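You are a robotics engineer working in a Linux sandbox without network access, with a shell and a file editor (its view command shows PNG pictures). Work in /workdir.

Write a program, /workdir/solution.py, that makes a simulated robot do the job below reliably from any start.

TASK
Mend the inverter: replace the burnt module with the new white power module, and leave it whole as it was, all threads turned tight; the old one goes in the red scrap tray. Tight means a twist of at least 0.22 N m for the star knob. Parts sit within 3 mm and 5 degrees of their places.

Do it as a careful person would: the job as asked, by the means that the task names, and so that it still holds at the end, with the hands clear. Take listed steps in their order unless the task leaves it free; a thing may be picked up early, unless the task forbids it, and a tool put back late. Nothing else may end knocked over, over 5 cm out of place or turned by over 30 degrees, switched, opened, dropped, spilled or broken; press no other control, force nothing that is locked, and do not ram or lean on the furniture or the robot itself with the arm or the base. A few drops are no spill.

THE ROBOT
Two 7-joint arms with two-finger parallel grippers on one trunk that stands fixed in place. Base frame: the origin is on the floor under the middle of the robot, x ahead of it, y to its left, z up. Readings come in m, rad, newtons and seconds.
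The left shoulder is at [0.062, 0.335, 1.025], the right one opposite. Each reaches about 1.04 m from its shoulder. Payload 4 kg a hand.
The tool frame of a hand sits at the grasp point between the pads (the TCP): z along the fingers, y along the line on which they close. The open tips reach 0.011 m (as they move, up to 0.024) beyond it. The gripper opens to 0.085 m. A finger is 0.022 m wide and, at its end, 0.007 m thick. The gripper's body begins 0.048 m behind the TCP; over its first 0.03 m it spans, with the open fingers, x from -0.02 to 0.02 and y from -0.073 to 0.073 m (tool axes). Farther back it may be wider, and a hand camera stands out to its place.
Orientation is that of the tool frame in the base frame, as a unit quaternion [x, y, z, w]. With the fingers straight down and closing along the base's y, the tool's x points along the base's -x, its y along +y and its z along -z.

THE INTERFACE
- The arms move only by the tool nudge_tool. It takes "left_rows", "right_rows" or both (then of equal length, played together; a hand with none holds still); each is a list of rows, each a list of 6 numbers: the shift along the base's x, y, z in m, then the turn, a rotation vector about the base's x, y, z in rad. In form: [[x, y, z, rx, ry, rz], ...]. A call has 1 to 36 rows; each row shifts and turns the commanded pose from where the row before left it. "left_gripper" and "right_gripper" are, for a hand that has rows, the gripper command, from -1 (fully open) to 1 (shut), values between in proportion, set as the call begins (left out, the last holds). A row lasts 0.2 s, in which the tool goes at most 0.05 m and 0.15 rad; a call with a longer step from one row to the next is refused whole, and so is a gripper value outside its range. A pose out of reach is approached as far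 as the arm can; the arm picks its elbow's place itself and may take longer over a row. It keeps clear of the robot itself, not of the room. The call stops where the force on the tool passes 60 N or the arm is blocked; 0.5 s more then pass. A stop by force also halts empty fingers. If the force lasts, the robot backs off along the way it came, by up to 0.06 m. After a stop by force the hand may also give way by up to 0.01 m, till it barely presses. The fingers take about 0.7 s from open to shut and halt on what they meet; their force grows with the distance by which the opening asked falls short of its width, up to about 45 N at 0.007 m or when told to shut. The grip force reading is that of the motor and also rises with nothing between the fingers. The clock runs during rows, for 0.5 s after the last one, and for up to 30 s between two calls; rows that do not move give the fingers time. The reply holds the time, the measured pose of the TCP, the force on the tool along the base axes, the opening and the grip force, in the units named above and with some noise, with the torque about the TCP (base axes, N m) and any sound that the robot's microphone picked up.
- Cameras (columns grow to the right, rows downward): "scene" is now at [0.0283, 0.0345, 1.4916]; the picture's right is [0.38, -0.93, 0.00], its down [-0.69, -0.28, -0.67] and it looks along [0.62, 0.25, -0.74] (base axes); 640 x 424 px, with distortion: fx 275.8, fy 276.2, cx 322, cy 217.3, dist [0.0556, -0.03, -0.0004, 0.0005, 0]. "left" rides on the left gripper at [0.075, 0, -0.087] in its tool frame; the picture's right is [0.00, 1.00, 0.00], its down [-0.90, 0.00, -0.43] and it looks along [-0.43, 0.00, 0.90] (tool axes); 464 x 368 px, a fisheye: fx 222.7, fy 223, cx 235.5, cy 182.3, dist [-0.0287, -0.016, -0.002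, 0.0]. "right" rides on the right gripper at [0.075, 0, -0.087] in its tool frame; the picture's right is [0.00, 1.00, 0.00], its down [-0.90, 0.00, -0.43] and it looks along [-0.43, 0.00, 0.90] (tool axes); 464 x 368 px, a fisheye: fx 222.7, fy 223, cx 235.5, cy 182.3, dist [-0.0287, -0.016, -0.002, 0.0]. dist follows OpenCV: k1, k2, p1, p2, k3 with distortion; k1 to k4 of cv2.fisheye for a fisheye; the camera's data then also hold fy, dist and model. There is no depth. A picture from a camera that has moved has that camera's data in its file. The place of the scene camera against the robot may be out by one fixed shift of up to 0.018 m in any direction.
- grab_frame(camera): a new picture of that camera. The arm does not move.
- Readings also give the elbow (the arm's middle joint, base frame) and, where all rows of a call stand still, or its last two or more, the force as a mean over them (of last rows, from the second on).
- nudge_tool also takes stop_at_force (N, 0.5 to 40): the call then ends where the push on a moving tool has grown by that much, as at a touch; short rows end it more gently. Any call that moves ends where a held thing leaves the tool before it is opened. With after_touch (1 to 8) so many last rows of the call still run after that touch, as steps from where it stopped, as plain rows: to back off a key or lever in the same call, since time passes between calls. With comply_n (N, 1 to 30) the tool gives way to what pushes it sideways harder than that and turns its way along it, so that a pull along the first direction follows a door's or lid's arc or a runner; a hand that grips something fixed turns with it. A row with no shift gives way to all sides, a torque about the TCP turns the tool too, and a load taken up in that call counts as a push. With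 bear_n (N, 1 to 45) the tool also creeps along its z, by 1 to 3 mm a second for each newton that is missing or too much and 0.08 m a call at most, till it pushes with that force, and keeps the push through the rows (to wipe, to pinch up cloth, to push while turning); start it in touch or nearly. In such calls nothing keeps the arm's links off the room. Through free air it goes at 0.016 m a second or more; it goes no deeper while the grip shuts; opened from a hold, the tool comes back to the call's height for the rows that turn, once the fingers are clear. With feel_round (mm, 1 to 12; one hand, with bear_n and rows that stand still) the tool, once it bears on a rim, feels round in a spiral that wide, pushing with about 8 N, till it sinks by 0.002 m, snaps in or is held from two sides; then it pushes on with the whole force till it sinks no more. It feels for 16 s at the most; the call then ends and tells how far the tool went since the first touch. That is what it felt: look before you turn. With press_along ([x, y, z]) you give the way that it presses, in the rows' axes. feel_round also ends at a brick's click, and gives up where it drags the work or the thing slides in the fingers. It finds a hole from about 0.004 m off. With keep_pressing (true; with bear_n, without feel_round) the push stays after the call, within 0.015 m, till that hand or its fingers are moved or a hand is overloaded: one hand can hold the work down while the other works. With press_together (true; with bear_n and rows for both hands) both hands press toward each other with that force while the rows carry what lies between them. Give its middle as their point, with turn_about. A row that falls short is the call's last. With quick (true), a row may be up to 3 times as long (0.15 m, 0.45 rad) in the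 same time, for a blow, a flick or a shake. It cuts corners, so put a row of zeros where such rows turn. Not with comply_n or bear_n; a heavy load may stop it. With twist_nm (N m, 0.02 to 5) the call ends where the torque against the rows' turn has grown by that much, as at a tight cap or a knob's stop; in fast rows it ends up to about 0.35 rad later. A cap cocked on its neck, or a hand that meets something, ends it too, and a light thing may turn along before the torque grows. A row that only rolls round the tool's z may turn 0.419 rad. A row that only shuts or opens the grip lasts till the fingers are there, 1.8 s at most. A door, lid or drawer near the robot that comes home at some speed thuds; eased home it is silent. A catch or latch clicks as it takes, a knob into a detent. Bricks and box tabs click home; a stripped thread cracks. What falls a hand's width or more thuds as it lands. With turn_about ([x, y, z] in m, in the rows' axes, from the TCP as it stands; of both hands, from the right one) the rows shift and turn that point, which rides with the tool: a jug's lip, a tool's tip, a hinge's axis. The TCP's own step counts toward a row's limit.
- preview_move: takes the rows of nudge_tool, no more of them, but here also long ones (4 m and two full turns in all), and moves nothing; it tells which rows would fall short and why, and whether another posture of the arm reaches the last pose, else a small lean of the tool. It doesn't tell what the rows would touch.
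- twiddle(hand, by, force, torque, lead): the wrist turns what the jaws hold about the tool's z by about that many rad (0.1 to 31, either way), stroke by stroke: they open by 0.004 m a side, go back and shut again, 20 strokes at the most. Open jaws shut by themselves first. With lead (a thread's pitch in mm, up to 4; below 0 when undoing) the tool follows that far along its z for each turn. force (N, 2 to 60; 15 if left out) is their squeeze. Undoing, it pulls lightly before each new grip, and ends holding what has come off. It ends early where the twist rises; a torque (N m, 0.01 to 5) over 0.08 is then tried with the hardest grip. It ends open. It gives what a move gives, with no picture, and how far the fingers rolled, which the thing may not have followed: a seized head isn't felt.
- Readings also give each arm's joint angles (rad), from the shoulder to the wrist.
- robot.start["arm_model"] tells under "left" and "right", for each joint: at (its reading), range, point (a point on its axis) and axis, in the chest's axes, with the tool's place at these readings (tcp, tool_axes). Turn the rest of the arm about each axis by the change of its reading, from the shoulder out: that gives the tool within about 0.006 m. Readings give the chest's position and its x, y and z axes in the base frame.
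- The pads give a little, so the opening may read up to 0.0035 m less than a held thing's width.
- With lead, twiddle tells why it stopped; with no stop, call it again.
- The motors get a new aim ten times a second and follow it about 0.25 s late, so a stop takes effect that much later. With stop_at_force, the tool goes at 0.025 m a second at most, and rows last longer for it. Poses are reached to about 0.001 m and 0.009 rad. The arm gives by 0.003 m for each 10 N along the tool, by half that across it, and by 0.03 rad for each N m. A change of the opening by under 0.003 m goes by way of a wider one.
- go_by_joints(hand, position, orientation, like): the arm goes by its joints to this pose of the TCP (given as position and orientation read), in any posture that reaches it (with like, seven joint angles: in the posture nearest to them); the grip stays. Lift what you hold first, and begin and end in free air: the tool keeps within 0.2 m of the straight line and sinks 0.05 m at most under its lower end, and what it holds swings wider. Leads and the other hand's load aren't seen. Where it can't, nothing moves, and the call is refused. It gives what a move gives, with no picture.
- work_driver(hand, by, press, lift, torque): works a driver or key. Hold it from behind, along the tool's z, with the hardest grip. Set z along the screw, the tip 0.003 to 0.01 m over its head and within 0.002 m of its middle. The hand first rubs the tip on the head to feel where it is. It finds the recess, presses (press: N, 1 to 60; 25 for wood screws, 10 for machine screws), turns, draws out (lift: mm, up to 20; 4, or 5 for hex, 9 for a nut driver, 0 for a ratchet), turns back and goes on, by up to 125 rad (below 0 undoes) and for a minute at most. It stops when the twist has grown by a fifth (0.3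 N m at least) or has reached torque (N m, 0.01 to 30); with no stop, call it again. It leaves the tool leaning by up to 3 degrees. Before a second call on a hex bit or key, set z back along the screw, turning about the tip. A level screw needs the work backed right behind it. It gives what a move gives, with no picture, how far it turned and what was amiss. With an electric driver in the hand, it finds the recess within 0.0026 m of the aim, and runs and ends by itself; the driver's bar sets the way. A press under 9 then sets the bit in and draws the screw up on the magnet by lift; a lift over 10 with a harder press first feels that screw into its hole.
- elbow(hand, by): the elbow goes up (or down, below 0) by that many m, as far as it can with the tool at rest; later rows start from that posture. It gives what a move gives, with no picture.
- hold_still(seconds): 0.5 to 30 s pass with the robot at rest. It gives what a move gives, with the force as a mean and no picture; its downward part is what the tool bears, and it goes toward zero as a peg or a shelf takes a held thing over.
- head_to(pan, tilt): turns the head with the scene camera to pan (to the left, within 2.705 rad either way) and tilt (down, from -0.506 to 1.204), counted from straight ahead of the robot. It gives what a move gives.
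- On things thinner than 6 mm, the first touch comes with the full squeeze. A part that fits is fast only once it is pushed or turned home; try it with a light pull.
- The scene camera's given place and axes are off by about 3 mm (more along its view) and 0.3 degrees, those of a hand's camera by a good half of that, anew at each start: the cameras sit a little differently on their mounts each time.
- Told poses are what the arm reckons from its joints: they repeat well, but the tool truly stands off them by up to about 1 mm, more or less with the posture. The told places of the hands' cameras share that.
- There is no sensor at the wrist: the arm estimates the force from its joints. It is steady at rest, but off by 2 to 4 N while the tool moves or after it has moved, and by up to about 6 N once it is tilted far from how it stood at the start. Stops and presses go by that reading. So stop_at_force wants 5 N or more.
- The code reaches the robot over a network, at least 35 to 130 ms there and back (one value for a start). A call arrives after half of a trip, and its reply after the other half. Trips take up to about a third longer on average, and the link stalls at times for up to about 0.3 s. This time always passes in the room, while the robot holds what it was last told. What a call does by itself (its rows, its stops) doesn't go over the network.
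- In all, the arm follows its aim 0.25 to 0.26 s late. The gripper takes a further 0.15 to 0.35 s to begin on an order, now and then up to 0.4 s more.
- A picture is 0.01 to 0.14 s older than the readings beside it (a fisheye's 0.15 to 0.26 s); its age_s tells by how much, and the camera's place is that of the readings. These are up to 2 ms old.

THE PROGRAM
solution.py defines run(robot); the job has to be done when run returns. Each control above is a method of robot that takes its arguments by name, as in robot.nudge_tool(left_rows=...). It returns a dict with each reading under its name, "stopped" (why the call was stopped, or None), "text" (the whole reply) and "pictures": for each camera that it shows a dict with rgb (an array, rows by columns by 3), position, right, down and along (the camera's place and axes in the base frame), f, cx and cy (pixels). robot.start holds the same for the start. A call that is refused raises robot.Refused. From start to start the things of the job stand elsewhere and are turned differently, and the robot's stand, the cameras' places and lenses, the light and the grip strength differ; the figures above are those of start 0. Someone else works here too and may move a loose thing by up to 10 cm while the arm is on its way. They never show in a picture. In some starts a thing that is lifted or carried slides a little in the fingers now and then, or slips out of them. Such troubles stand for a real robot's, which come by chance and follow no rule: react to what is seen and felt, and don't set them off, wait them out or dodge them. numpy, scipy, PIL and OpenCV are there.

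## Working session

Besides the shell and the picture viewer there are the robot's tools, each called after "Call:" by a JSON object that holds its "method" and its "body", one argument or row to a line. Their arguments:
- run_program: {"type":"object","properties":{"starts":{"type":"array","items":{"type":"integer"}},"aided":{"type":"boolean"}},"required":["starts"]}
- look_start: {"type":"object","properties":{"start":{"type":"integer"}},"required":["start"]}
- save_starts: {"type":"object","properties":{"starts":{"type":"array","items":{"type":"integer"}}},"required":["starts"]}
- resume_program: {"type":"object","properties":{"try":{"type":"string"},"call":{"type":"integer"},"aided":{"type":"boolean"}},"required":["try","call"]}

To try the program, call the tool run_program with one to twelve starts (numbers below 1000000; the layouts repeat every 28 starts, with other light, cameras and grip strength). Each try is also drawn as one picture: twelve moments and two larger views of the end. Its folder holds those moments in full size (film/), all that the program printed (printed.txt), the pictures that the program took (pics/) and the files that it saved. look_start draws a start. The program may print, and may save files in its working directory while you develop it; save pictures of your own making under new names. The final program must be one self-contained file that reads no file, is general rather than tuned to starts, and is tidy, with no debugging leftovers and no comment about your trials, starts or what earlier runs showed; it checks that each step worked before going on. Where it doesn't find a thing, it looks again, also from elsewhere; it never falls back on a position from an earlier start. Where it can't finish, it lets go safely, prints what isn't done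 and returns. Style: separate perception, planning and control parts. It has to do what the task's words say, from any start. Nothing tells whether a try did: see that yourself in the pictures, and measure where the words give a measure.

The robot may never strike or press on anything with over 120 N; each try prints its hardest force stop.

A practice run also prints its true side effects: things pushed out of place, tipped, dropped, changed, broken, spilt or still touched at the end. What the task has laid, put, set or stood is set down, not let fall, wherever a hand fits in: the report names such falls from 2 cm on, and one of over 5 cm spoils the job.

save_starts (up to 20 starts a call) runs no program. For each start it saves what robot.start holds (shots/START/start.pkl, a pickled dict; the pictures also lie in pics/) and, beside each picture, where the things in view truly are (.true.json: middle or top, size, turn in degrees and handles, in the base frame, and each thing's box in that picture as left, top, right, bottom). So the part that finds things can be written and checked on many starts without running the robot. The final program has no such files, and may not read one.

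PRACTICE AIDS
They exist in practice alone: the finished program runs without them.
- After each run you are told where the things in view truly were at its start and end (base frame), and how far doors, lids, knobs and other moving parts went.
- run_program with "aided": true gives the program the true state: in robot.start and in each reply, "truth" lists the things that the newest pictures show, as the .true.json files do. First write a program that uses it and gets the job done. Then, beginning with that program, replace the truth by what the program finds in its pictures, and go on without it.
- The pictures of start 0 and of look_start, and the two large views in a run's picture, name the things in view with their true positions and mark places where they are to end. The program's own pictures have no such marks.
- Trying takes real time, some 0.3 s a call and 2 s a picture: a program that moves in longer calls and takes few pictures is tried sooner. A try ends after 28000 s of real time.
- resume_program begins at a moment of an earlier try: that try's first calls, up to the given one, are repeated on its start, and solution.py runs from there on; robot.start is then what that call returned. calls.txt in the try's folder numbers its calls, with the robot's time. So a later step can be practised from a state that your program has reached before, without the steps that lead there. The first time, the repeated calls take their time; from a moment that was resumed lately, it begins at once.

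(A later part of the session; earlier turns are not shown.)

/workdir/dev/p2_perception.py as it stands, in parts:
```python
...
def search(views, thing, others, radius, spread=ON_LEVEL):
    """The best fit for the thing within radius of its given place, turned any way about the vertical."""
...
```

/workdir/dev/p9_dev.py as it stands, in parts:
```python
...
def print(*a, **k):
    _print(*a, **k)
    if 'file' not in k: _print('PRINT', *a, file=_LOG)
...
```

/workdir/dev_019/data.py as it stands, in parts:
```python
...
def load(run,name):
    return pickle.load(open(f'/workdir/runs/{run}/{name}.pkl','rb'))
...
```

```bash
cd /workdir && cat dev/p5_job.py
```

```text
# ======================================================================================
# The job
# ======================================================================================

GUARD_NAME, KNOB_NAME, BAR_NAME, TRAY_NAME = "guard", "knob", "clamp bar", "scrap tray"
NEW_NAME, BURNT_NAME, SOUND_NAME = "new module", "burnt module", "sound module"

GUARD_PLACE = pose(PLATE * Z)      # places on the heat sink
BAR_PLACE = pose((PLATE + 0.022) * Z)
KNOB_PLACE = pose((PLATE + 0.032) * Z)
SEAT_PLACES = [pose((x, 0, PLATE), np.pi / 2 * Z) for x in SEATS]

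SURE = 0.6                         # the least score of a fit that is acted on
TIGHT = 0.48                       # N m: well over the 0.22 asked for, far below what the thread bears
ATTEMPTS = 5


def nearest_turn(frame, thing):
    """Of the poses that look like this one, the one turned most like the thing's last pose."""
    turn = yaw_of(thing.frame) - yaw_of(frame)
    return frame @ pose(turn=(turn - wrapped(turn, thing.shape.period)) * Z)


def like_turns(place, period):
    return [place @ pose(turn=turn * Z) for turn in np.arange(0, 2 * np.pi - 0.01, period)]


class Repair:
    def __init__(self, robot):
        self.robot = robot
        self.arm = Arm(robot)
        self.scene = None
        self.load = None           # the held part, with its pose in the tool frame
        self.grip = None
        self.seat = None           # the place of the burnt module on the heat sink

    # ---- moving and looking ----

    def move_to(self, goal):
        points = hand_points(self.arm.opening)
        if self.load:
            load = apply(self.load.frame, self.load.shape.points)
            points = np.vstack([points, load, load + 0.25 * self.load.shape.size[2] * Z])     # it may slide
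        posture = self.arm.posture
        goal = posture.within_reach(goal)
        crossing = plan_crossing(self.scene, posture, self.arm.aim, goal, points)
        self.arm.travel(crossing)
        if distance(crossing[-1], goal) > 0.001:
            self.arm.descend(goal)

    def carried(self):
        return [self.load.at(self.arm.tool @ self.load.frame)] if self.load else []

    def look_from(self, tool):
        self.move_to(tool)
        return self.arm.look()

    def find_inverter(self):
        """The guard's pose, roughly, with the hand brought over it."""
        for pan in (None, 0.4, 0.9, -0.1):
            if pan is not None:
                self.robot.head_to(pan=pan, tilt=0.85)
            view = View(self.robot.grab_frame(camera="scene")["pictures"]["scene"])
            fits = []
            for level in np.arange(0.68, 0.91, 0.05):
                ahead = view.eye + view.axes[2] * (level - view.eye[2]) / view.axes[2, 2]
                fits.append(search([view], Thing(GUARD_NAME, GUARD, pose(ahead)), (), 0.4, UPRIGHT))
            for fit in sorted(fits, key=lambda fit: -fit.score)[:2]:
                position = fit.frame[:3, 3]
                above = fingers_down([*(position[:2] - 0.1 * unit(position[:2])), max(position[2] + 0.2, 1.02)], -1.57)
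                self.arm.take_posture(self.arm.posture.within_reach(above))
                fit = search([self.arm.look()], Thing(GUARD_NAME, GUARD, fit.frame), (), 0.15, UPRIGHT)
                if fit.score > 0.75:
                    return fit.frame
        raise Failure("the inverter was not found")

    def survey(self):
        """Measure the inverter from all round, which also calibrates the camera, and map the bench."""
        stow_right_arm(self.robot)
        self.arm.open_to(0.085)
        guard = Thing(GUARD_NAME, GUARD, self.find_inverter())
        for _ in range(ATTEMPTS):
            self.scene = Scene(guard.frame @ inverse(GUARD_PLACE))
            self.scene.put(guard, mounted=True)
            views = [self.look_from(fingers_down(apply(guard.frame, height * Z), yaw))
                     for height, yaw in ((0.18, -0.1), (0.18, -3.1), (0.18, -1.57), (0.11, -1.57))]
            guard = guard.at(search(views[2:], guard, (), 0.15, UPRIGHT).frame)
            self.arm.camera_error, fit = calibrate(views, guard)
            if fit.score > 0.85:
                break
        else:
            raise Failure("the inverter could not be measured")
        self.scene = scene = Scene(fit.frame @ inverse(GUARD_PLACE))
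        parts = [(GUARD_NAME, GUARD, GUARD_PLACE), (KNOB_NAME, KNOB, KNOB_PLACE), (BAR_NAME, BAR, BAR_PLACE),
                 *[(f"module {index}", WHITE_MODULE, place) for index, place in enumerate(SEAT_PLACES)]]
        for name, shape, place in parts:
            scene.put(Thing(name, shape, scene.sink.frame @ place), mounted=True)
        for name, shape in ((TRAY_NAME, TRAY), (NEW_NAME, WHITE_MODULE)):
            thing = Thing(name, shape, scene.sink.frame)
            fit = search(views[:3], thing, scene.others(), 0.4)
            scene.put(thing.at(fit.frame) if fit.score > SURE else self.hunt(thing))
        for view in views:
            scene.map_bench(view)

    def obstacles(self, name):
        """The things that may hide this one, wherever it may be."""
        riders = self.scene.mounted if name == SINK_NAME else ()
        return self.scene.others(name, *riders) + self.carried()

    def hunt(self, thing, level=None):
        """Look for a thing that is not where it should be, from more and more places."""
        scene = self.scene
        around = [thing.frame[:3, 3], *[scene.sink.frame[:3, 3] + shift for shift in (-0.12 * X, -0.2 * Y, 0.2 * Y)]]
        for centre in around:
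            for yaw in (-1.57, -3.1, -0.3):
                view = self.look_from(fingers_down([*centre[:2], scene.level + 0.2], yaw))
                flat = thing.at(pose([*centre[:2], level or scene.level], yaw_of(thing.frame) * Z))
                fit = search([view], flat, self.obstacles(thing.name), 0.3)
                if fit.score > SURE:
                    return thing.at(nearest_turn(fit.frame, thing))
        raise Failure(f"the {thing.name} was not found")

    def measure(self, view, thing):
        """The thing as the view shows it, at or near its last place, or None."""
        fit = fit_pose([view], thing, self.scene.others(thing.name) + self.carried())
        if fit.confirmed - fit.refuted < 0.7 or fit.visible < 0.3:
            fit = max(fit, search([view], thing, self.obstacles(thing.name), 0.15), key=lambda fit: fit.score)
            if fit.score < SURE:
                return None
        return thing.at(nearest_turn(fit.frame, thing))

    def locate(self, name, viewpoint):
        """Measure a thing from the viewpoint, a function of the thing, following it if it has been moved."""
        scene = self.scene
        for _ in range(ATTEMPTS):
            known, mounted = scene.things[name], name in scene.mounted
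            view = self.look_from(viewpoint(known))
            seen = self.measure(view, known)
            found = seen or self.hunt(known, known.frame[2, 3] if mounted else None)
            scene.put(scene.sink.at(found.frame @ inverse(known.frame) @ scene.sink.frame) if mounted else found)
            if seen and distance(seen.frame, known.frame) < 0.012:
                scene.map_bench(view, self.carried())
                return view
        raise Failure(f"the {name} could not be measured")

    def locate_sink(self):
        """Measure the heat sink with the camera right over it; from beside it while the guard is in the hand."""
        def viewpoint(sink):
            above = fingers_down(apply(sink.frame, 0.16 * Z), wrapped(yaw_of(sink.frame) + np.pi / 2, np.pi) - np.pi / 2)
            return above @ pose(-0.085 * Y if self.load and self.load.shape is GUARD else -0.055 * X)
        return self.locate(SINK_NAME, viewpoint)

    def locate_part(self, name):
        scene = self.scene
        if name not in scene.mounted or name == GUARD_NAME:
            self.locate(name, lambda thing: raised(plan_grip(scene, thing, self.arm.posture)[1], 0.055))
            return
        view = self.locate_sink()
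        part = scene.things[name]
        turns = np.arange(4) * np.pi / 12 if part.shape is KNOB else [0]
        spread = np.array([0.0003, 0.0003, 1e-6, 1e-6, 1e-6, 0.2 if part.shape is KNOB else 0.02])
        fits = [fit_pose([view], part.at(part.frame @ pose(turn=turn * Z)), scene.others(name), spread, (3, 2))
                for turn in turns]
        fit = max(fits, key=lambda fit: fit.score)
        if fit.refuted > 0.6:
            scene.put(self.hunt(part))
            return self.locate_part(name)
        scene.put(part.at(fit.frame), mounted=True)

    # ---- handling ----

    def close_on(self, name):
        """Look at the part, and take it between the fingers."""
        arm = self.arm
        arm.open_to(0.085)
        self.locate_part(name)
        part = self.scene.things[name]
        self.grip, tool = plan_grip(self.scene, part, arm.posture)
        arm.open_to(self.grip.opening)
        self.move_to(raised(tool, 0.035))
        if arm.lower_to(tool, 10) > 0.003:
            raise Mishap("the fingers met something on the way down")
        arm.grasp(self.grip.width)
        return part

    def lift(self, part):
        """Note how the gripped part lies in the hand, and take it up, clear of whatever it sat on."""
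        start, mounted = self.arm.tool, part.name in self.scene.mounted
        held = inverse(start) @ part.frame
        held[1, 3] = 0
        self.load = part.at(held)
        self.scene.remove(part.name)
        if not self.arm.rise(0.02, stop_at_force=20):
            self.arm.lower_to(start)
            self.let_go(mounted)
            raise Mishap("it is stuck")

    def pick(self, name):
        part = self.close_on(name)
        fit = fit_pose([self.arm.look()], part, self.scene.others(name), IN_PLACE, (4, 2))
        self.lift(part.at(fit.frame) if fit.confirmed > 0.5 else part)

    def allow_for_slide(self, view):
        """See how far the held part has slid down between the fingers, and reckon with that from now on."""
        expected = self.carried()[0]
        fit = slide_of(view, expected)
        slide = expected.frame[2, 3] - fit.frame[2, 3]
        if fit.confirmed < 0.5 or slide < 0.0015:
            return 0.0
        self.load = self.load.at(inverse(view.tool) @ fit.frame)
        return slide

    def open_and_rise(self):
        self.arm.open_to(self.grip.opening)
        self.arm.rise(0.03)

    def let_go(self, mounted=False):
        part, self.load = self.carried()[0], None
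        self.scene.put(part, mounted)
        self.open_and_rise()

    def lower_load(self, tool, margin):
        """Lower the held part until it rests. Tells whether it got to within the margin of its goal."""
        short = self.arm.set_down(tool)
        if short > margin:
            short -= self.allow_for_slide(self.arm.look())
        return abs(short) < margin

    def release_pose(self, places):
        """The best of these places for the held part, and the tool's pose for it."""
        place = plan_release(self.scene, places, self.load, self.grip.opening, self.arm.posture)
        return place, place @ inverse(self.load.frame)

    def put_down(self, places):
        """Set the held part down at one of the places. Tells whether it came to rest at the right height."""
        place, tool = self.release_pose(places)
        self.move_to(raised(tool, 0.03))
        if not self.lower_load(tool, 0.0085):
            self.arm.rise(0.02)
            return False
        part = self.carried()[0]
        self.let_go()
        self.scene.put(part.at(pose([*part.frame[:2, 3], place[2, 3]], yaw_of(part.frame) * Z)))
        return True

    def park(self):
        for _ in range(ATTEMPTS):
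            place = plan_parking(self.scene, self.carried()[0], self.arm.posture)
            if place is None:
                break
            if self.put_down(like_turns(place, self.load.shape.period)):
                return
            self.scene.bare &= self.load.at(place).floor_gap(self.scene.grid) > 0
        raise Failure(f"there is no room on the bench for the {self.load.name}")

    def fit_in(self, place, depth):
        """Bring the held part to its place on the heat sink and down the last depth. Tells whether it went home."""
        arm = self.arm
        if self.grip is not GRIPS[self.load.shape][0]:
            raise Mishap("it needs another grip")
        self.locate_sink()
        place, tool = self.release_pose(like_turns(self.scene.sink.frame @ place, self.load.shape.period))
        self.move_to(raised(tool, depth + 0.028))
        arm.descend(raised(tool, depth + 0.018))
        if self.lower_load(tool, depth / 2):
            return True
        arm.feel_for_hole()
        return abs(self.carried()[0].frame[2, 3] - place[2, 3]) < depth / 2

    def install(self, name, place, depth, push=None):
        """Take the part up, put it in its place on the heat sink, and push it home."""
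        self.pick(name)
        if not self.fit_in(place, depth):
            self.arm.rise(depth + 0.01)
            raise Mishap("it did not go home")
        if push:
            self.arm.lower_to(raised(self.arm.aim, -0.012), push)
        part = self.carried()[0]
        self.let_go()
        self.scene.put(part.at(nearest_turn(self.scene.sink.frame @ place, part)), mounted=True)

    def unscrew(self):
        """Turn the gripped knob off its thread."""
        for _ in range(10):
            self.arm.spin(-31)
            if "come off" in self.arm.stopped:
                return self.arm.grasp(self.grip.width)
        raise Failure("the knob does not come off its thread")

    def check_by_eye(self, name, place):
        """Make sure by a look that the part sits in its place on the heat sink."""
        scene = self.scene
        self.arm.open_to(0.085)
        view = self.locate_sink()
        part = scene.things[name]
        part = part.at(nearest_turn(scene.sink.frame @ place, part))
        fit = fit_pose([view], part, scene.others(name), reaches=(5, 3, 2))
        off = step_between(part.frame, fit.frame)
        if fit.refuted > 0.3 or np.linalg.norm(off[:3]) > 0.0025 or abs(off[5]) > 0.075:
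            scene.put(part.at(fit.frame))
            raise Mishap("it does not sit in its place")

    def feel_top(self, name):
        """The height at which the shut fingers meet the top of the part."""
        part = self.scene.things[name]
        top = apply(part.frame, (part.shape.size[2] + tip_reach(0)) * Z)
        tool = min((fingers_down(top, yaw_of(part.frame) + turn) for turn in (-np.pi / 2, np.pi / 2)),
                   key=self.arm.posture.awkwardness)
        self.arm.open_to(0)
        self.move_to(raised(tool, 0.02))
        height = self.arm.set_down(tool) + tool[2, 3]
        self.arm.rise(0.025)
        return height

    def recover(self):
        """After a mishap: get the hand empty and clear."""
        for _ in range(ATTEMPTS):
            try:
                if self.load and self.arm.held_width:
                    self.arm.rise(0.02)
                    self.park()
                elif self.load:
                    lost, self.load = self.carried()[0], None
                    self.scene.put(lost.at(level_with(lost.frame, self.scene.sink.frame)))
                    self.arm.rise(0.02)
                    self.arm.open_to(0.085)
                    self.scene.put(self.hunt(lost))
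                else:
                    self.arm.open_to(min(self.arm.opening + 0.014, 0.085))
                    self.arm.rise(0.04)
                return
            except Mishap as mishap:
                print(f"  while recovering: {mishap}")
        raise Failure("the hand could not be freed")

    # ---- the steps ----

    def take_off_guard(self):
        self.pick(GUARD_NAME)
        self.park()

    def take_off_knob(self):
        arm = self.arm
        knob = self.close_on(KNOB_NAME)
        if KNOB_NAME in self.scene.mounted:
            held = inverse(arm.tool) @ knob.frame
            arm.wrench(0.5, 1.0)
            self.unscrew()
            knob = knob.at(arm.tool @ held)
        self.lift(knob)
        self.park()

    def take_off_bar(self):
        self.pick(BAR_NAME)
        self.park()

    def find_burnt_module(self):
        scene = self.scene
        self.arm.open_to(0.085)
        view = self.locate_sink()
        shades = [darkness(view, scene.things[f"module {index}"]) for index in range(len(SEATS))]
        if np.ptp(shades) < 0.25:
            raise Mishap("neither module looks burnt")
        self.seat = SEAT_PLACES[np.argmax(shades)]
        for index, (name, shape) in zip(np.argsort(shades), ((SOUND_NAME, WHITE_MODULE), (BURNT_NAME, BURNT_MODULE))):
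            scene.remove(f"module {index}")
            scene.put(Thing(name, shape, scene.sink.frame @ SEAT_PLACES[index]), mounted=True)

    def scrap_burnt_module(self):
        scene = self.scene

        def places_in(tray):
            return like_turns(raised(tray.frame, 0.004), np.pi / 2)

        self.pick(BURNT_NAME)
        self.locate(TRAY_NAME, lambda tray: raised(self.release_pose(places_in(tray))[1] @ pose(-0.05 * X), 0.08))
        if not self.put_down(places_in(scene.things[TRAY_NAME])):
            raise Mishap("it did not reach the floor of the tray")
        self.arm.open_to(0.085)
        viewpoint = raised(self.arm.aim @ pose(-0.05 * X), 0.05)
        view = self.locate(TRAY_NAME, lambda tray: viewpoint)
        module, tray = scene.things[BURNT_NAME], scene.things[TRAY_NAME]
        if darkness(view, module) < 0.4 or tray.floor_gap(apply(module.frame, module.shape.points)).max() > 0:
            raise Mishap("it does not lie in the tray")

    def fit_new_module(self):
        self.install(NEW_NAME, self.seat, 0.024)
        if abs(self.feel_top(NEW_NAME) - self.feel_top(SOUND_NAME)) > 0.0015:
            raise Mishap("it is not level with the other module")

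    def fit_bar(self):
        self.install(BAR_NAME, BAR_PLACE, STUD_TOP - BAR_PLACE[2, 3])
        self.check_by_eye(BAR_NAME, BAR_PLACE)

    def fit_knob(self):
        arm = self.arm
        if KNOB_NAME in self.scene.mounted:
            self.take_off_knob()
        self.pick(KNOB_NAME)
        if not self.fit_in(pose((STUD_TOP - 0.0045) * Z), 0.0045):
            self.unscrew()
            raise Mishap("it did not find the thread")
        knob, self.load = self.carried()[0], None
        self.scene.put(knob.at(self.scene.sink.frame @ KNOB_PLACE), mounted=True)
        turns = 0
        while turns < 12:
            turns += max(arm.spin(12, torque=0.25), 0.5) / (2 * np.pi)
            if "twist" in arm.stopped:
                break
        if not 4.5 < turns < 12:
            raise Mishap("it did not run down its thread")
        self.open_and_rise()

    def tighten_knob(self):
        """Turn the knob until it holds the full torque without giving way."""
        arm = self.arm
        self.close_on(KNOB_NAME)
        for _ in range(3):
            before = arm.tool
            if arm.wrench(-0.6, TIGHT) and abs(step_between(before, arm.tool)[5]) < 0.06:
                break
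        else:
            raise Mishap("it is not tight yet")
        self.open_and_rise()
        self.check_by_eye(BAR_NAME, BAR_PLACE)

    def fit_guard(self):
        snaps = self.arm.snaps
        self.install(GUARD_NAME, GUARD_PLACE, 0.01, push=20)
        if self.arm.snaps == snaps:
            raise Mishap("it did not snap in")
        self.check_by_eye(GUARD_NAME, GUARD_PLACE)

    def do(self, step):
        for _ in range(ATTEMPTS):
            try:
                return step()
            except (Mishap, self.robot.Refused) as mishap:
                print(f"{step.__name__.replace('_', ' ')}: {mishap}; trying again")
                self.recover()
        raise Failure("it went wrong too often")

    def withdraw(self):
        """Set down what is held, and take the hand up and back from the work."""
        arm = self.arm
        try:
            if self.load and arm.held_width:
                self.park()
        except (Mishap, Failure, self.robot.Refused):
            if arm.held_width:
                arm.lower_to(level_with(arm.aim, self.scene.sink.frame))
        self.load = None
        arm.open_to(min(arm.opening + 0.014, 0.085))
        arm.rise(0.03)
        if self.scene:
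            self.move_to(level_with(pose(-0.1 * X) @ arm.aim, raised(self.scene.sink.frame, 0.25)))


def run(robot):
    repair = Repair(robot)
    steps = [repair.survey, repair.take_off_guard, repair.take_off_knob, repair.take_off_bar,
             repair.find_burnt_module, repair.scrap_burnt_module, repair.fit_new_module, repair.fit_bar,
             repair.fit_knob, repair.tighten_knob, repair.fit_guard]
    try:
        while steps:
            repair.do(steps[0])
            steps.pop(0)
        print("The inverter is mended, and the burnt module lies in the scrap tray.")
    except (Failure, robot.Refused) as failure:
        print(f"Stopped: {failure}. Not done:", ", ".join(step.__name__.replace("_", " ") for step in steps))
    try:
        repair.withdraw()
    except (Mishap, robot.Refused) as mishap:
        print(f"The hand is not clear of the work: {mishap}")
```

```bash
cd /workdir && cat dev/p9_dev.py dev/vis.py dev/drops.py dev/h_drop.py dev/summ.py /tmp/t1.py; ls runs | head -100
```

```text
# ---- DEV ONLY ----
import pickle as _pk, traceback as _tb
np.set_printoptions(precision=4, suppress=True, linewidth=200)
_LOG = open('log.txt', 'w', buffering=1)
def _log(*a): print(*a, file=_LOG)
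_print = print
def print(*a, **k):
    _print(*a, **k)
    if 'file' not in k: _print('PRINT', *a, file=_LOG)
def _fs(F): return f'{np.round(F[:3,3]*1e3,1)} yaw {np.degrees(yaw_of(F)):.1f} tilt {np.degrees(min(tilt_of(F),np.pi-tilt_of(F))):.1f}'
class _Rob:
    def __init__(s, r): s.r = r; s.start = r.start; s.Refused = r.Refused; s.n = 0; s.last = {}; s.state = r.start; s.job = None
    def __getattr__(s, name):
        f = getattr(s.r, name)
        def g(**k):
            s.n += 1
            try: d = f(**k)
            except s.r.Refused as e: _log(s.n, name, 'REFUSED', e); raise
            if name == 'grab_frame':
                s.last = d
                j = s.job
                _pk.dump({**d, 'state': {a: b for a, b in s.state.items() if a.startswith('left_')}, 'mount': j.arm.camera_error,
                          'things': {n: t.frame for n, t in j.scene.things.items()} if j.scene else {}, 'load': j.load and (j.load.name, j.load.frame)}, open(f'p{s.n:03d}.pkl', 'wb'))
                _log(s.n, 'PIC', '; '.join(f"{t['name'].split()[0]} {t['centre'][:2]} {t['foot_top_z'][0]} y{t['yaw']} t{t['tilt']}" for t in d.get('truth', []) if 'centre' in t and 'yaw' in t and t['name'].split()[-1] not in ('caddy', 'leaflet', 'cloth', 'mat', 'bin')))
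                return d
            s.state = d
            if name == 'twiddle' and 'fingers rolled' not in d: _log('KEYS', list(d))
            T = pose(d['left_position'], Rotation.from_quat(d['left_orientation']).as_rotvec())
            kk = {a: (f'{len(b)}x sum {np.round(np.sum(b,0)[:3]*1e3,1)} {np.degrees(np.sum(b,0)[5]):.1f}' if a.endswith('rows') else np.round(b, 2) if not isinstance(b, str) else b) for a, b in k.items()}
            extra = [l for l in d['text'].split('\n') if l and not l.startswith(('left_', 'right_', 'chest', 'head', 't:', 'left joints', 'right joints', 'done', 'stopped in'))]
            _log(s.n, f"t{d['t']:.0f}", name, ' '.join(f'{a}={b}' for a, b in kk.items()), '->', _fs(T @ pose(turn=np.pi*Y)), 'w', d['left_gripper_width'], 'F', d['left_wrist_force'], 'Tz', d['left_ft_torque'][2], 'j7', d['left_joint angles'][6], (d['stopped'] or '').replace('the force on the tool changed by as much as was asked; the commanded pose now lies on the row\'s line, as far along as the tool got','TOUCH').replace(' (left hand)',''), extra or '')
            return d
        return g
def _wrap(name):
    f = globals()[name]
    def g(views, thing, *a, **k):
        _depth.append(1)
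        try: r = f(views, thing, *a, **k)
        finally: _depth.pop()
        q = r[1] if name == 'calibrate' else r
        if not _depth: _log('     ', name, thing.name, _fs(q.frame), 'moved', np.round(step_between(thing.frame, q.frame)*1e3, 1), f'vis {q.visible:.2f} conf {q.confirmed:.2f} ref {q.refuted:.2f}', r[0] if name == 'calibrate' else '')
        return r
    globals()[name] = g
_depth = []
for _n in ('fit_pose', 'search', 'calibrate', 'slide_of'): _wrap(_n)
def _wrapm(cls, name, show=False):
    f = getattr(cls, name)
    def g(s, *a, **k):
        if not show: _log('==', name, *[x.__name__ if callable(x) else x for x in a if isinstance(x, str) or callable(x)])
        r = f(s, *a, **k)
        if show: _log('     ', name, '=', r, _fs(s.load.frame) if getattr(s, 'load', None) else '')
        return r
    setattr(cls, name, g)
for _n in ('do', 'close_on', 'park', 'fit_in', 'check_by_eye', 'recover', 'hunt', 'withdraw'): _wrapm(Repair, _n)
_wrapm(Repair, 'allow_for_slide', True); _wrapm(Arm, 'set_down', True); _wrapm(Repair, 'feel_top', True)
_init = Repair.__init__
def _i(s, robot): _init(s, robot); robot.job = s
Repair.__init__ = _i
_run = run
def run(robot):
    try: _run(_Rob(robot))
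    except Exception as e: _log(_tb.format_exc()); _print('CRASH', repr(e))
import sys; sys.path.insert(0,'/workdir/dev')
from data import *
import os
for f in ('p1_geometry','p2_perception','p3_planning'):
    if os.path.exists(f'/workdir/dev/{f}.py'): exec(open(f'/workdir/dev/{f}.py').read())
_tones={}
def tone_of(run):
    if run not in _tones:
        _tones[run]=None
        if os.path.exists(f'/workdir/runs/{run}/p012.pkl'):
            d=load(run,'p012'); v=View(list(d['pictures'].values())[0],toolof(d['state']),0.085)
            if 'heat sink' in d['things']: _tones[run]=bench_tone_around(v,Thing('s',SINK,d['things']['heat sink']))
    return _tones[run]
def mkview(run,name,mount=np.zeros(6),w=None):
    d=load(run,name); p=list(d['pictures'].values())[0]
    if p['model']!='fisheye': return View(p),d
    if d.get('state'): T=toolof(d['state']); w=d['state']['left_gripper_width']
    else:
        C=np.eye(4); C[:3,:3]=np.array([p['right'],p['down'],p['along']]).T; C[:3,3]=p['position']
        s=pickle.load(open('/workdir/shots/%s/start.pkl'%run.split('start')[1],'rb')); q=s['pictures']['left']
        C0=np.eye(4); C0[:3,:3]=np.array([q['right'],q['down'],q['along']]).T; C0[:3,3]=q['position']
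        T=C@inverse(C0)@toolof(s); w=w or 0.085
    return View(p,T,w,tone_of(run)).remount(mount),d
def draw(view,things=(),others=(),sc=2,hand=False,base=None):
    im=view.rgb if base is None else base
    im=cv2.resize((255*(im/255.)**0.75).astype(np.uint8)[:,:,::-1].copy(),None,fx=sc,fy=sc,interpolation=cv2.INTER_CUBIC)
    P=lambda q:tuple(int(round(((x+0.5)*sc-0.5)*16)) for x in q)
    if hand:
        for pr in view.hand.shape.prisms:
            for q in view.project(apply(view.hand.frame,pr.edge_points)): cv2.circle(im,P(q),12,(255,255,0),-1,cv2.LINE_AA,4)
    for t in things:
        o=outline_of(view,t,[x for x in others if x is not t])
        if not len(o.points): continue
        e=find_edges(view,o,2)
        for q,x in zip(o.pixels,e): cv2.circle(im,P(q),16,(0,0,255) if np.isnan(x) else (0,255,0) if abs(x)<1.2 else (0,255,255),-1,cv2.LINE_AA,4)
    return im
def grid(ims,cols,out):
    h=max(i.shape[0] for i in ims); w=max(i.shape[1] for i in ims)
    M=np.zeros((h*((len(ims)+cols-1)//cols),w*cols,3),np.uint8)
    for k,i in enumerate(ims): M[h*(k//cols):h*(k//cols)+i.shape[0],w*(k%cols):w*(k%cols)+i.shape[1]]=i
    cv2.imwrite(out,M)
SH={'guard':GUARD,'heat sink':SINK,'bar':BAR,'knob':KNOB,'white':WHITE_MODULE,'burnt':BURNT_MODULE,'tray':TRAY}
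def truths(d):
    out=[]
    for t in d['truth']:
        for k,s in SH.items():
            if k in t['name'] and 'centre' in t:
                yaw=np.radians(t['yaw'])+(np.pi/2 if k in('white','burnt') else 0)
                n=k if not(k=='white' and t['centre'][2]>0.78 and abs(t['centre'][0]-.665)<.003 and abs((t['centre'][1]*1000+.5)//1%50-21)<2) else 'good'
                out.append(Thing(n,s,pose([*t['centre'][:2],t['foot_top_z'][0]],yaw*Z)))
    return out
NM={'new module':WHITE_MODULE,'burnt module':BURNT_MODULE,'guard':GUARD,'knob':KNOB,'clamp bar':BAR,'heat sink':SINK,'scrap tray':TRAY,'sound module':WHITE_MODULE,'module 0':WHITE_MODULE,'module 1':WHITE_MODULE}
def shot(run,n):
    d=load(run,n); v,d=mkview(run,n,d['mount'])
    o={k:Thing(k,NM[k],F) for k,F in d['things'].items()}
    if d['load']: o['load']=Thing(d['load'][0],NM[d['load'][0]],v.tool@d['load'][1])
    return v,o,d
def shots(pattern):
    for f in sorted(glob.glob(f'/workdir/runs/{pattern}/p[0-9]*.pkl')):
        yield f.split('/')[-2],os.path.basename(f)[:-4]
exec(open('/workdir/dev/vis.py').read())
import json
def drops(pattern='020_*'):
    for f in sorted(glob.glob(f'/workdir/runs/{pattern}/drops.json')):
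        for r in json.load(open(f)):
            r['run']=f.split('/')[-2]
            if r['truth'] and r['truth']['foot_top_z'][0]>0.7 and len(r['near'])>0: yield r
def crop(v,im,centre,half,sc):
    c=((v.project(np.array(centre))+0.5)*sc).astype(int)
    return cv2.getRectSubPix(im,(2*half,2*half),(float(c[0]),float(c[1])))
def setup(r,key):
    S=[shot(r['run'],f'p{n:03d}') for n in r[key]]
    things=dict(S[0][1]); things.pop('load',None); things.pop(r['name'],None)
    sc=Scene(things['heat sink'].frame); sc.things=things
    for n in ('p008','p010','p012'):
        v,o,d=shot(r['run'],n); v.remount(S[0][2]['mount']); sc.map_bench(v)
    return [s[0] for s in S],sc,Thing(r['name'],NM[r['name']],np.array(r['from']))
def err(r,th):
    t=r['truth']; c=apply(th.frame,(0.0125 if 'module' in r['name'] else th.shape.size[2]/2)*Z); tl=np.degrees(tilt_of(th.frame))
    dt=abs(tl-t['tilt']); 
    if r['name']=='clamp bar': dt=min(dt,abs(180-tl-t['tilt']))
    return np.linalg.norm(c-t['centre'])*1e3,dt

import json as _json
_KEY = {GUARD_NAME: 'guard', KNOB_NAME: 'knob', BAR_NAME: 'bar', BURNT_NAME: 'burnt', NEW_NAME: 'white'}
def _truth(job, name, near):
    d = job.robot.last
    c = [t for t in d.get('truth', []) if _KEY[name] in t['name'] and 'centre' in t]
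    if name == NEW_NAME:
        s = job.scene.things.get(SOUND_NAME) or job.scene.things['module 0']
        c = [t for t in c if np.linalg.norm(np.array(t['centre'][:2]) - s.frame[:2, 3]) > 0.005]
    return c[0] if c else None
def _drop(job, goal, rng, out):
    arm, name = job.arm, job.load.name
    load = apply(job.load.frame, job.load.shape.points)
    path = plan_crossing(job.scene, arm.posture, arm.aim, goal, np.vstack([hand_points(arm.opening), load]))
    k = int(rng.integers(max(1, len(path) // 3), len(path) + 1))
    arm.follow(path[:k])
    if rng.random() < 0.7:
        a = rng.uniform(0, 2 * np.pi); m = rng.uniform(0.2, 0.6)
        t = raised(stepped(arm.aim, np.r_[0, 0, 0, m * np.cos(a), m * np.sin(a), 0]), 0.045 if name == GUARD_NAME else 0.025)
        arm.follow(straight_path(arm.aim, raised(arm.aim, 0.045), 0.02)); arm.follow(straight_path(arm.aim, t, 0.02))
    lost = job.carried()[0]; job.load = None; arm.held_width = None
    arm.open_to(0.085); arm.rise(0.03)
    rec = {'name': name, 'from': lost.frame.tolist(), 'far': [], 'near': []}
    t = None
    for yaw in (-0.35, -2.45, -4.5):
        job.look_from(fingers_down([*lost.frame[:2, 3], job.scene.level + 0.21], yaw)); rec['far'].append(job.robot.n)
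        t = _truth(job, name, lost) or t
    rec['truth'] = t
    if t and t['foot_top_z'][0] > 0.7:
        th = Thing(name, lost.shape, pose([*t['centre'][:2], t['foot_top_z'][0]], (np.radians(t['yaw']) + (np.pi / 2 if 'module' in name else 0)) * Z))
        job.scene.put(th)
        h = max(job.scene.level + 0.13, t['foot_top_z'][1] + 0.06)
        for yaw in (-4.5, -2.45, -0.35):
            try: job.look_from(fingers_down([*t['centre'][:2], h], yaw) @ pose(0.04 * X)); rec['near'].append(job.robot.n)
            except Mishap as e: _log('MISHAP', e)
    _print(name, t and (t['centre'], t['foot_top_z'], t['yaw'], t['tilt']))
    out.append(rec); _json.dump(out, open('drops.json', 'w'))
    job.move_to(fingers_down([*lost.frame[:2, 3], job.scene.level + 0.21], -1.57))
def _drag(job, name, force):
    arm = job.arm; part = job.scene.things[name]
    top = apply(part.frame, (part.shape.size[2] + tip_reach(0)) * Z)
    tool = min((fingers_down(top, yaw_of(part.frame) + turn) for turn in (-np.pi / 2, np.pi / 2)), key=arm.posture.awkwardness)
    arm.open_to(0); job.move_to(raised(tool, 0.02)); arm.set_down(tool); a = _truth(job, name, part) 
    goal = pose(0.03 * unit(np.r_[(np.array([0.6, top[1]]) - top[:2]), 0])) @ arm.aim
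    arm.follow(straight_path(arm.aim, goal, 0.003), bear_n=force); arm.rise(0.05); arm.open_to(0.085); arm.look()
    b = _truth(job, name, part); _print('drag', name, force, np.round(top[:2], 3), np.round(goal[:2, 3], 3), b and (b['centre'], b['yaw'], b['tilt']))
    if b: job.scene.put(part.at(pose([*b['centre'][:2], part.frame[2, 3]], yaw_of(part.frame) * Z)))
def _run(robot):
    job = Repair(robot); rng = np.random.default_rng(int(abs(robot.start['left_position'][0] * 1e4 + robot.start['right_position'][1] * 1e7))); out = []
    job.do(job.survey); job.do(job.take_off_guard); sc = lambda: job.scene
    def parking(): return plan_parking(sc(), job.carried()[0], job.arm.posture) @ inverse(job.load.frame)
    def knob():
        arm = job.arm; k = job.close_on(KNOB_NAME); held = inverse(arm.tool) @ k.frame
        arm.wrench(0.5, 1.0); job.unscrew(); job.lift(k.at(arm.tool @ held)); _drop(job, parking(), rng, out)
    def bar():
        job.take_off_bar(); _drag(job, BAR_NAME, rng.choice([4, 8])); job.pick(BAR_NAME)
        _drop(job, job.release_pose(like_turns(sc().sink.frame @ raised(BAR_PLACE, 0.03), np.pi))[1], rng, out)
    def burnt():
        job.find_burnt_module(); job.pick(BURNT_NAME)
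        _drop(job, job.release_pose(like_turns(raised(sc().things[TRAY_NAME].frame, 0.03), np.pi))[1], rng, out)
    def new():
        _drag(job, NEW_NAME, rng.choice([4, 8])); job.pick(NEW_NAME)
        _drop(job, job.release_pose(like_turns(sc().sink.frame @ raised(job.seat if job.seat is not None else SEAT_PLACES[0], 0.03), np.pi))[1], rng, out)
    def guard():
        job.pick(GUARD_NAME); _drop(job, job.release_pose(like_turns(sc().sink.frame @ raised(GUARD_PLACE, 0.03), np.pi))[1], rng, out)
    for f in (knob, bar, burnt, new, guard):
        try: f()
        except (Mishap, Failure, robot.Refused) as e:
            _print(f.__name__, 'failed', e); job.load = None; job.arm.held_width = None
            try: job.arm.rise(0.03); job.arm.open_to(0.085); job.arm.rise(0.06)
            except Mishap: pass
import sys,glob,re
for f in sorted(glob.glob(f'/workdir/runs/{sys.argv[1]}/log.txt')):
    out=[];prev=''
    for l in open(f):
        if l.startswith('== do'): out.append('|'+''.join(w[0] for w in l.split()[2].split('_'))+':')
        elif 'set_down =' in l: out.append('%.1f'%(float(l.split()[2])*1e3))
        elif 'allow_for_slide' in l:
            m=re.search(r'moved \[(.*?)\].*conf (\S+)',prev)
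            out.append('[s%s c%s]'%(m[1].split()[2],m[2]) if m else '[s?]')
        elif 'feel_top =' in l: out.append('top%.1f'%(float(l.split()[2])*1e3))
        elif l.startswith('PRINT'): out.append('<'+l[6:].strip().replace('; trying again','')[:60]+'>')
        elif l.startswith('== hunt'): out.append('HUNT')
        elif 'Traceback' in l: out.append('CRASH')
        if 'feel_round' in l: out.append('FEEL'+(re.search(r'touch: (\[.*?\])',l) or [0,''])[1])
        if 'twist_nm=0.' in l: out.append('W'+re.search(r'row (\d+)|$',l)[0])
        for h in re.findall(r'heard: ([a-z, ]*)',l): out.append(h.upper())
        if 'passed its limit' in l or 'blocked' in l: out.append('FORCESTOP')
        if 'left the tool' in l: out.append('SLIP')
        prev=l
    print(f.split('/')[-2],' '.join(out).replace('<The inverter is mended, and the burnt module lies in the scr>','DONE').replace('Wrow ','W'))
exec(open('/workdir/dev/drops.py').read())
import time,sys
from multiprocessing import Pool
def one(r):
    V,sc,th=setup(r,'far'); t0=time.time(); MARKS.clear()
    F=distinct(fallen_poses(V,th,sc,0.3,False),0.04); far=[i for i,f in enumerate(F) if err(r,f)[0]<30][:1]
    V,sc,th=setup(r,'near'); th=th.at(pose(np.array(r['truth']['centre'])+[.005,.005,0]))
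    f=fit_fallen(V,th,sc)
    return f"{r['run'][-2:]} {r['name'][:5]} t{r['truth']['tilt']:<3} far{far} "+'%.2f %2.0fmm %3.0fd'%(f.score,*err(r,th.at(f.frame)))+''.join(f' {a} {b} {c}' for a,b,c in MARKS)
if __name__=='__main__':
    cv2.setNumThreads(1)
    R=sorted([r for r in drops() if len(sys.argv)<2 or any(a in r['name'] for a in sys.argv[1:])],key=lambda r:r['name'])
    with Pool(os.cpu_count()) as p: L=p.map(one,R)
    for i,l in enumerate(L): print(l,end='\n' if i%3==2 or len(l)>60 else '   ||  ')
002_start1
004_start0
005_start0
006_start0
007_start0
008_start0
009_start0
010_start0
011_start0
012_start0
013_start0
014_start1
014_start11
014_start2
014_start23
014_start3
014_start5
014_start7
014_start9
015_start0
015_start11
015_start2
015_start26
015_start3
015_start7
016_start0
016_start26
017_start10
017_start11
017_start12
017_start13
017_start14
017_start15
017_start16
017_start17
017_start26
017_start4
017_start6
017_start8
018_start10
018_start13
018_start14
018_start4
019_start10
019_start11
019_start18
019_start19
019_start20
019_start21
019_start22
019_start24
019_start25
019_start26
019_start27
019_start6
020_start28
020_start29
020_start30
020_start31
020_start32
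020_start33
020_start34
020_start35
020_start36
020_start37
020_start38
020_start39
021_start38
022_start38
023_start38
```

```bash
cd /workdir && cat dev/data.py; export OMP_NUM_THREADS=1; python3 - <<'E'
import glob,json,collections
import numpy as np
D=collections.defaultdict(list)
for f in sorted(glob.glob('shots/*/pics/*scene*.true.json')+glob.glob('shots/*/*scene*.true.json')):
    j=json.load(open(f)); j=j if isinstance(j,list) else j.get('things',j.get('truth'))
    for t in j:
        if 'centre' in t: D[t['name']].append([*t['centre'][:2],*t.get('size',[0,0,0]),*t.get('foot_top_z',[0,0])])
np.set_printoptions(precision=3,suppress=True,linewidth=200)
for k,v in D.items():
    v=np.array(v); print(k,len(v),v.min(0),v.max(0))
E
grep -l "left the tool\|slipped" runs/*/log.txt; for f in $(grep -l "left the tool\|slipped" runs/01[5-9]*/log.txt runs/020*/log.txt); do echo "## $f"; grep -B2 "left the tool" $f | cut -c1-230; done
```

```text
import pickle,json,numpy as np,cv2,glob
from scipy.spatial.transform import Rotation
np.set_printoptions(precision=4,suppress=True,linewidth=170)
def load(run,name):
    return pickle.load(open(f'/workdir/runs/{run}/{name}.pkl','rb'))
def toolof(st):
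    T=np.eye(4); T[:3,:3]=Rotation.from_quat(st['left_orientation']).as_matrix(); T[:3,3]=st['left_position']; return T
white power module 80 [0.516 0.077 0.028 0.05  0.025 0.74  0.765] [0.77  0.471 0.028 0.05  0.025 0.783 0.808]
blue clamp bar 40 [0.665 0.285 0.104 0.02  0.01  0.805 0.815] [0.665 0.435 0.104 0.02  0.01  0.805 0.815]
orange finger guard 40 [0.665 0.285 0.168 0.046 0.065 0.783 0.848] [0.665 0.435 0.168 0.046 0.065 0.783 0.848]
burnt module 40 [0.665 0.249 0.028 0.05  0.025 0.783 0.808] [0.665 0.399 0.028 0.05  0.025 0.783 0.808]
finned heat sink 37 [0.665 0.285 0.17  0.1   0.087 0.74  0.827] [0.665 0.435 0.17  0.1   0.087 0.74  0.827]
grey caddy 27 [ 0.651 -0.075  0.196  0.264  0.026  0.74   0.766] [0.651 0.075 0.196 0.264 0.026 0.74  0.766]
red scrap tray 9 [0.634 0.094 0.1   0.09  0.022 0.74  0.762] [0.72  0.257 0.1   0.09  0.022 0.74  0.762]
tone generator cord 3 [0.52  0.891 0.    0.    0.    0.    0.   ] [0.52  0.941 0.    0.    0.    0.    0.   ]
runs/019_start21/log.txt
runs/019_start22/log.txt
runs/019_start25/log.txt
runs/020_start38/log.txt
## runs/019_start21/log.txt
194 t729 nudge_tool left_rows=5x sum [ 0.  0. 20.] 0.0 stop_at_force=20 -> [665.7 530.6 817.2] yaw -90.0 tilt 0.2 w 0.0459 F [2.7, -0.7, -0.7] Tz -0.17 j7 -1.072  
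== fit_in
195 t730 nudge_tool left_rows=15x sum [ -85.  -244.8   82.2] -0.0 -> [666.  530.3 843.5] yaw -89.9 tilt 0.3 w 0.0019 F [1.0, 0.1, 0.4] Tz -0.19 j7 -1.077 stopped in row 3: the held thing left the tool; the commanded pose is now th
## runs/019_start22/log.txt
61 t334 nudge_tool left_rows=5x sum [ 0.  0. 20.] 0.0 stop_at_force=20 -> [666.  284.9 851.6] yaw -90.0 tilt 0.4 w 0.02 F [0.2, 0.0, -2.5] Tz -0.17 j7 -1.457  
== park
62 t336 nudge_tool left_rows=7x sum [-120.1    0.7   15. ] 0.0 -> [545.5 285.4 867.2] yaw -90.0 tilt 0.4 w 0.0 F [1.1, -1.0, -0.4] Tz 0.0 j7 -1.431 stopped in row 7: the held thing left the tool; the commanded pose is now the meas
## runs/019_start25/log.txt
61 t335 nudge_tool left_rows=5x sum [ 0.  0. 20.] 0.0 stop_at_force=20 -> [664.5 335.2 852.4] yaw -89.9 tilt 0.1 w 0.02 F [-1.9, 0.2, -1.4] Tz -0.13 j7 -1.374  
== park
62 t338 nudge_tool left_rows=12x sum [-89.8 245.8  20. ] -0.0 -> [587.  546.8 872.8] yaw -89.7 tilt 0.3 w 0.0 F [-3.7, 0.6, 0.4] Tz 0.08 j7 -0.993 stopped in row 11: the held thing left the tool; the commanded pose is now the meas
## runs/020_start38/log.txt
      fit_pose new module [561.6 251.7 740. ] yaw 172.3 tilt 0.0 moved [-0.2 -0.4  0.  -0.  -0.  -4.4] vis 0.71 conf 0.86 ref 0.00 
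172 t546 nudge_tool left_rows=5x sum [ 0.  0. 20.] 0.0 stop_at_force=20 -> [561.3 252.4 791.3] yaw -97.0 tilt 0.5 w 0.05 F [-0.1, 0.7, -1.2] Tz 0.09 j7 -1.843  
173 t549 nudge_tool left_rows=5x sum [52.  23.8 58.5] 4.1 -> [614.  276.2 849.9] yaw -93.2 tilt 0.6 w 0.0 F [0.3, -1.0, -0.1] Tz 0.06 j7 -1.78 stopped in row 5: the held thing left the tool; the commanded pose is now the measured 
```

```bash
cd /workdir && export OMP_NUM_THREADS=1; python3 - <<'E'
import glob,pickle,collections
import numpy as np
D=collections.defaultdict(list)
np.set_printoptions(precision=3,suppress=True,linewidth=200)
N=[]
for f in sorted(glob.glob('runs/0[12][079]*/p0[01]*.pkl')):
    d=pickle.load(open(f,'rb'))
    for t in d.get('truth',[]):
        if 'centre' in t: D[t['name']].append([*t['centre'][:2],*t.get('size',[0,0,0]),*t.get('foot_top_z',[0,0])])
        else: D[t['name']+' '+str(list(t))].append([0])
        if f.endswith('p012.pkl') and 'white' in t['name'] and t['centre'][2]<0.77: N.append((f.split('/')[1][-2:],t['centre'][:2],t['yaw']))
for k,v in D.items():
    v=np.array(v); print(k,len(v),v.min(0),v.max(0))
print(N)
E
grep -h "moved" runs/01[789]*/log.txt | grep -v "fit_pose knob" | python3 -c "
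import sys,re
for l in sys.stdin:
    m=re.search(r'moved \[(.*?)\]',l)
    if not m: continue
    v=[float(x) for x in m[1].split()]
    if l.split()[0]=='search' and 'guard' not in l and abs(v[0])+abs(v[1])>30 and 'vis' in l: print(l.strip()[:150])
" | grep -v "scrap tray\|new module" | head; grep -c search runs/019*/log.txt | tr '\n' ' '
```

```text
white power module 518 [0.516 0.077 0.028 0.05  0.025 0.74  0.765] [0.77  0.471 0.028 0.05  0.025 0.783 0.808]
blue clamp bar 259 [0.665 0.285 0.104 0.02  0.01  0.805 0.815] [0.665 0.435 0.104 0.02  0.01  0.805 0.815]
orange finger guard 259 [0.665 0.285 0.168 0.046 0.065 0.783 0.848] [0.665 0.435 0.168 0.046 0.065 0.783 0.848]
burnt module 259 [0.665 0.249 0.028 0.05  0.025 0.783 0.808] [0.665 0.399 0.028 0.05  0.025 0.783 0.808]
red scrap tray ['name', 'top', 'size', 'yaw'] 259 [0] [0]
finned heat sink 255 [0.665 0.285 0.17  0.1   0.087 0.74  0.827] [0.665 0.435 0.17  0.1   0.087 0.74  0.827]
red scrap tray 224 [0.634 0.094 0.1   0.09  0.022 0.74  0.762] [0.72  0.266 0.1   0.09  0.022 0.74  0.762]
leaflet 223 [0.871 0.274 0.42  0.193 0.265 0.74  1.005] [0.963 0.477 0.42  0.193 0.265 0.74  1.005]
grey caddy 223 [ 0.651 -0.075  0.196  0.264  0.026  0.74   0.766] [0.651 0.075 0.196 0.264 0.026 0.74  0.766]
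yellow cloth 187 [ 0.868 -0.053  0.     0.     0.     0.     0.   ] [0.868 0.097 0.    0.    0.    0.    0.   ]
tone generator cord 3 [0.52  0.891 0.    0.    0.    0.    0.   ] [0.52  0.941 0.    0.    0.    0.    0.   ]
[('10', [0.53, 0.252], -98.0), ('11', [0.561, 0.311], -99.0), ('12', [0.603, 0.136], 59.0), ('13', [0.575, 0.136], 88.0), ('14', [0.527, 0.267], -26.0), ('15', [0.546, 0.185], -179.0), ('16', [0.546, 0.141], 125.0), ('17', [0.568, 0.414], 20.0), ('26', [0.588, 0.106], 7.0), ('t4', [0.547, 0.184], -146.0), ('t6', [0.55, 0.136], 164.0), ('t8', [0.537, 0.192], 61.0), ('10', [0.53, 0.252], -98.0), ('11', [0.561, 0.311], -99.0), ('18', [0.569, 0.122], 151.0), ('19', [0.516, 0.28], -14.0), ('20', [0.561, 0.317], 82.0), ('21', [0.541, 0.156], 23.0), ('22', [0.585, 0.132], -37.0), ('24', [0.592, 0.259], 131.0), ('25', [0.536, 0.143], -172.0), ('26', [0.588, 0.106], 7.0), ('27', [0.565, 0.16], -138.0), ('t6', [0.55, 0.136], 164.0), ('28', [0.522, 0.328], -31.0), ('29', [0.524, 0.215], 118.0), ('30', [0.77, 0.239], -58.0), ('31', [0.542, 0.077], -28.0), ('32', [0.547, 0.184], -146.0), ('33', [0.552, 0.345], -61.0), ('34', [0.55, 0.136], 164.0), ('35', [0.603, 0.205], -170.0), ('36', [0.537, 0.192], 61.0), ('37', [0.627, 0.254], 18.0), ('38', [0.53, 0.252], -98.0), ('39', [0.561, 0.311], -99.0)]
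search heat sink [666.4 284.7 738.6] yaw -61.1 tilt 0.0 moved [  1.2 -49.6  -0.   -0.    0.  507.6] vis 0.78 conf 0.37 ref 0.37
search heat sink [667.9 284.4 738.9] yaw -64.6 tilt 0.0 moved [  2.2 -50.9  -0.   -0.    0.  452. ] vis 0.77 conf 0.38 ref 0.36
search heat sink [667.7 287.  739.5] yaw -61.8 tilt 0.0 moved [  2.  -47.2   0.   -0.    0.  491.7] vis 0.80 conf 0.37 ref 0.37
search heat sink [668.4 236.6 738. ] yaw -64.2 tilt 0.0 moved [  3.  -48.6   0.   -0.    0.  453.7] vis 0.78 conf 0.37 ref 0.36
search heat sink [667.1 286.4 739.2] yaw -64.0 tilt 0.0 moved [  1.1 -48.6  -0.   -0.    0.  468.4] vis 0.78 conf 0.37 ref 0.37
search knob [471.3 509.6 739.2] yaw 58.5 tilt 0.0 moved [ -90.7   29.6   -0.    -0.     0.  1059.3] vis 0.73 conf 0.48 ref 0.13
search knob [553.2 540.6 739.2] yaw -2.3 tilt 0.0 moved [-8.9 60.5  0.   0.   0.  -2. ] vis 1.00 conf 0.96 ref 0.01
search heat sink [669.6 286.5 739.2] yaw -63.6 tilt 0.0 moved [  3.6 -48.5  -0.   -0.    0.  462.8] vis 0.78 conf 0.37 ref 0.36
search clamp bar [585.5 291.4 739.8] yaw 110.5 tilt 0.0 moved [ 40.2   6.7   0.    0.    0.  359.6] vis 1.00 conf 0.99 ref 0.00
search clamp bar [611.4 454.1 739.7] yaw 164.5 tilt 0.0 moved [  24.5  -91.7   -0.     0.     0.  1296.4] vis 1.00 conf 1.00 ref 0.00
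runs/019_start10/log.txt:9 runs/019_start11/log.txt:9 runs/019_start18/log.txt:9 runs/019_start19/log.txt:10 runs/019_start20/log.txt:9 runs/019_start21/log.txt:10 runs/019_start22/log.txt:10 runs/019_start24/log.txt:9 runs/019_start25/log.txt:10 runs/019_start26/log.txt:9 runs/019_start27/log.txt:18 runs/019_start6/log.txt:11 
```

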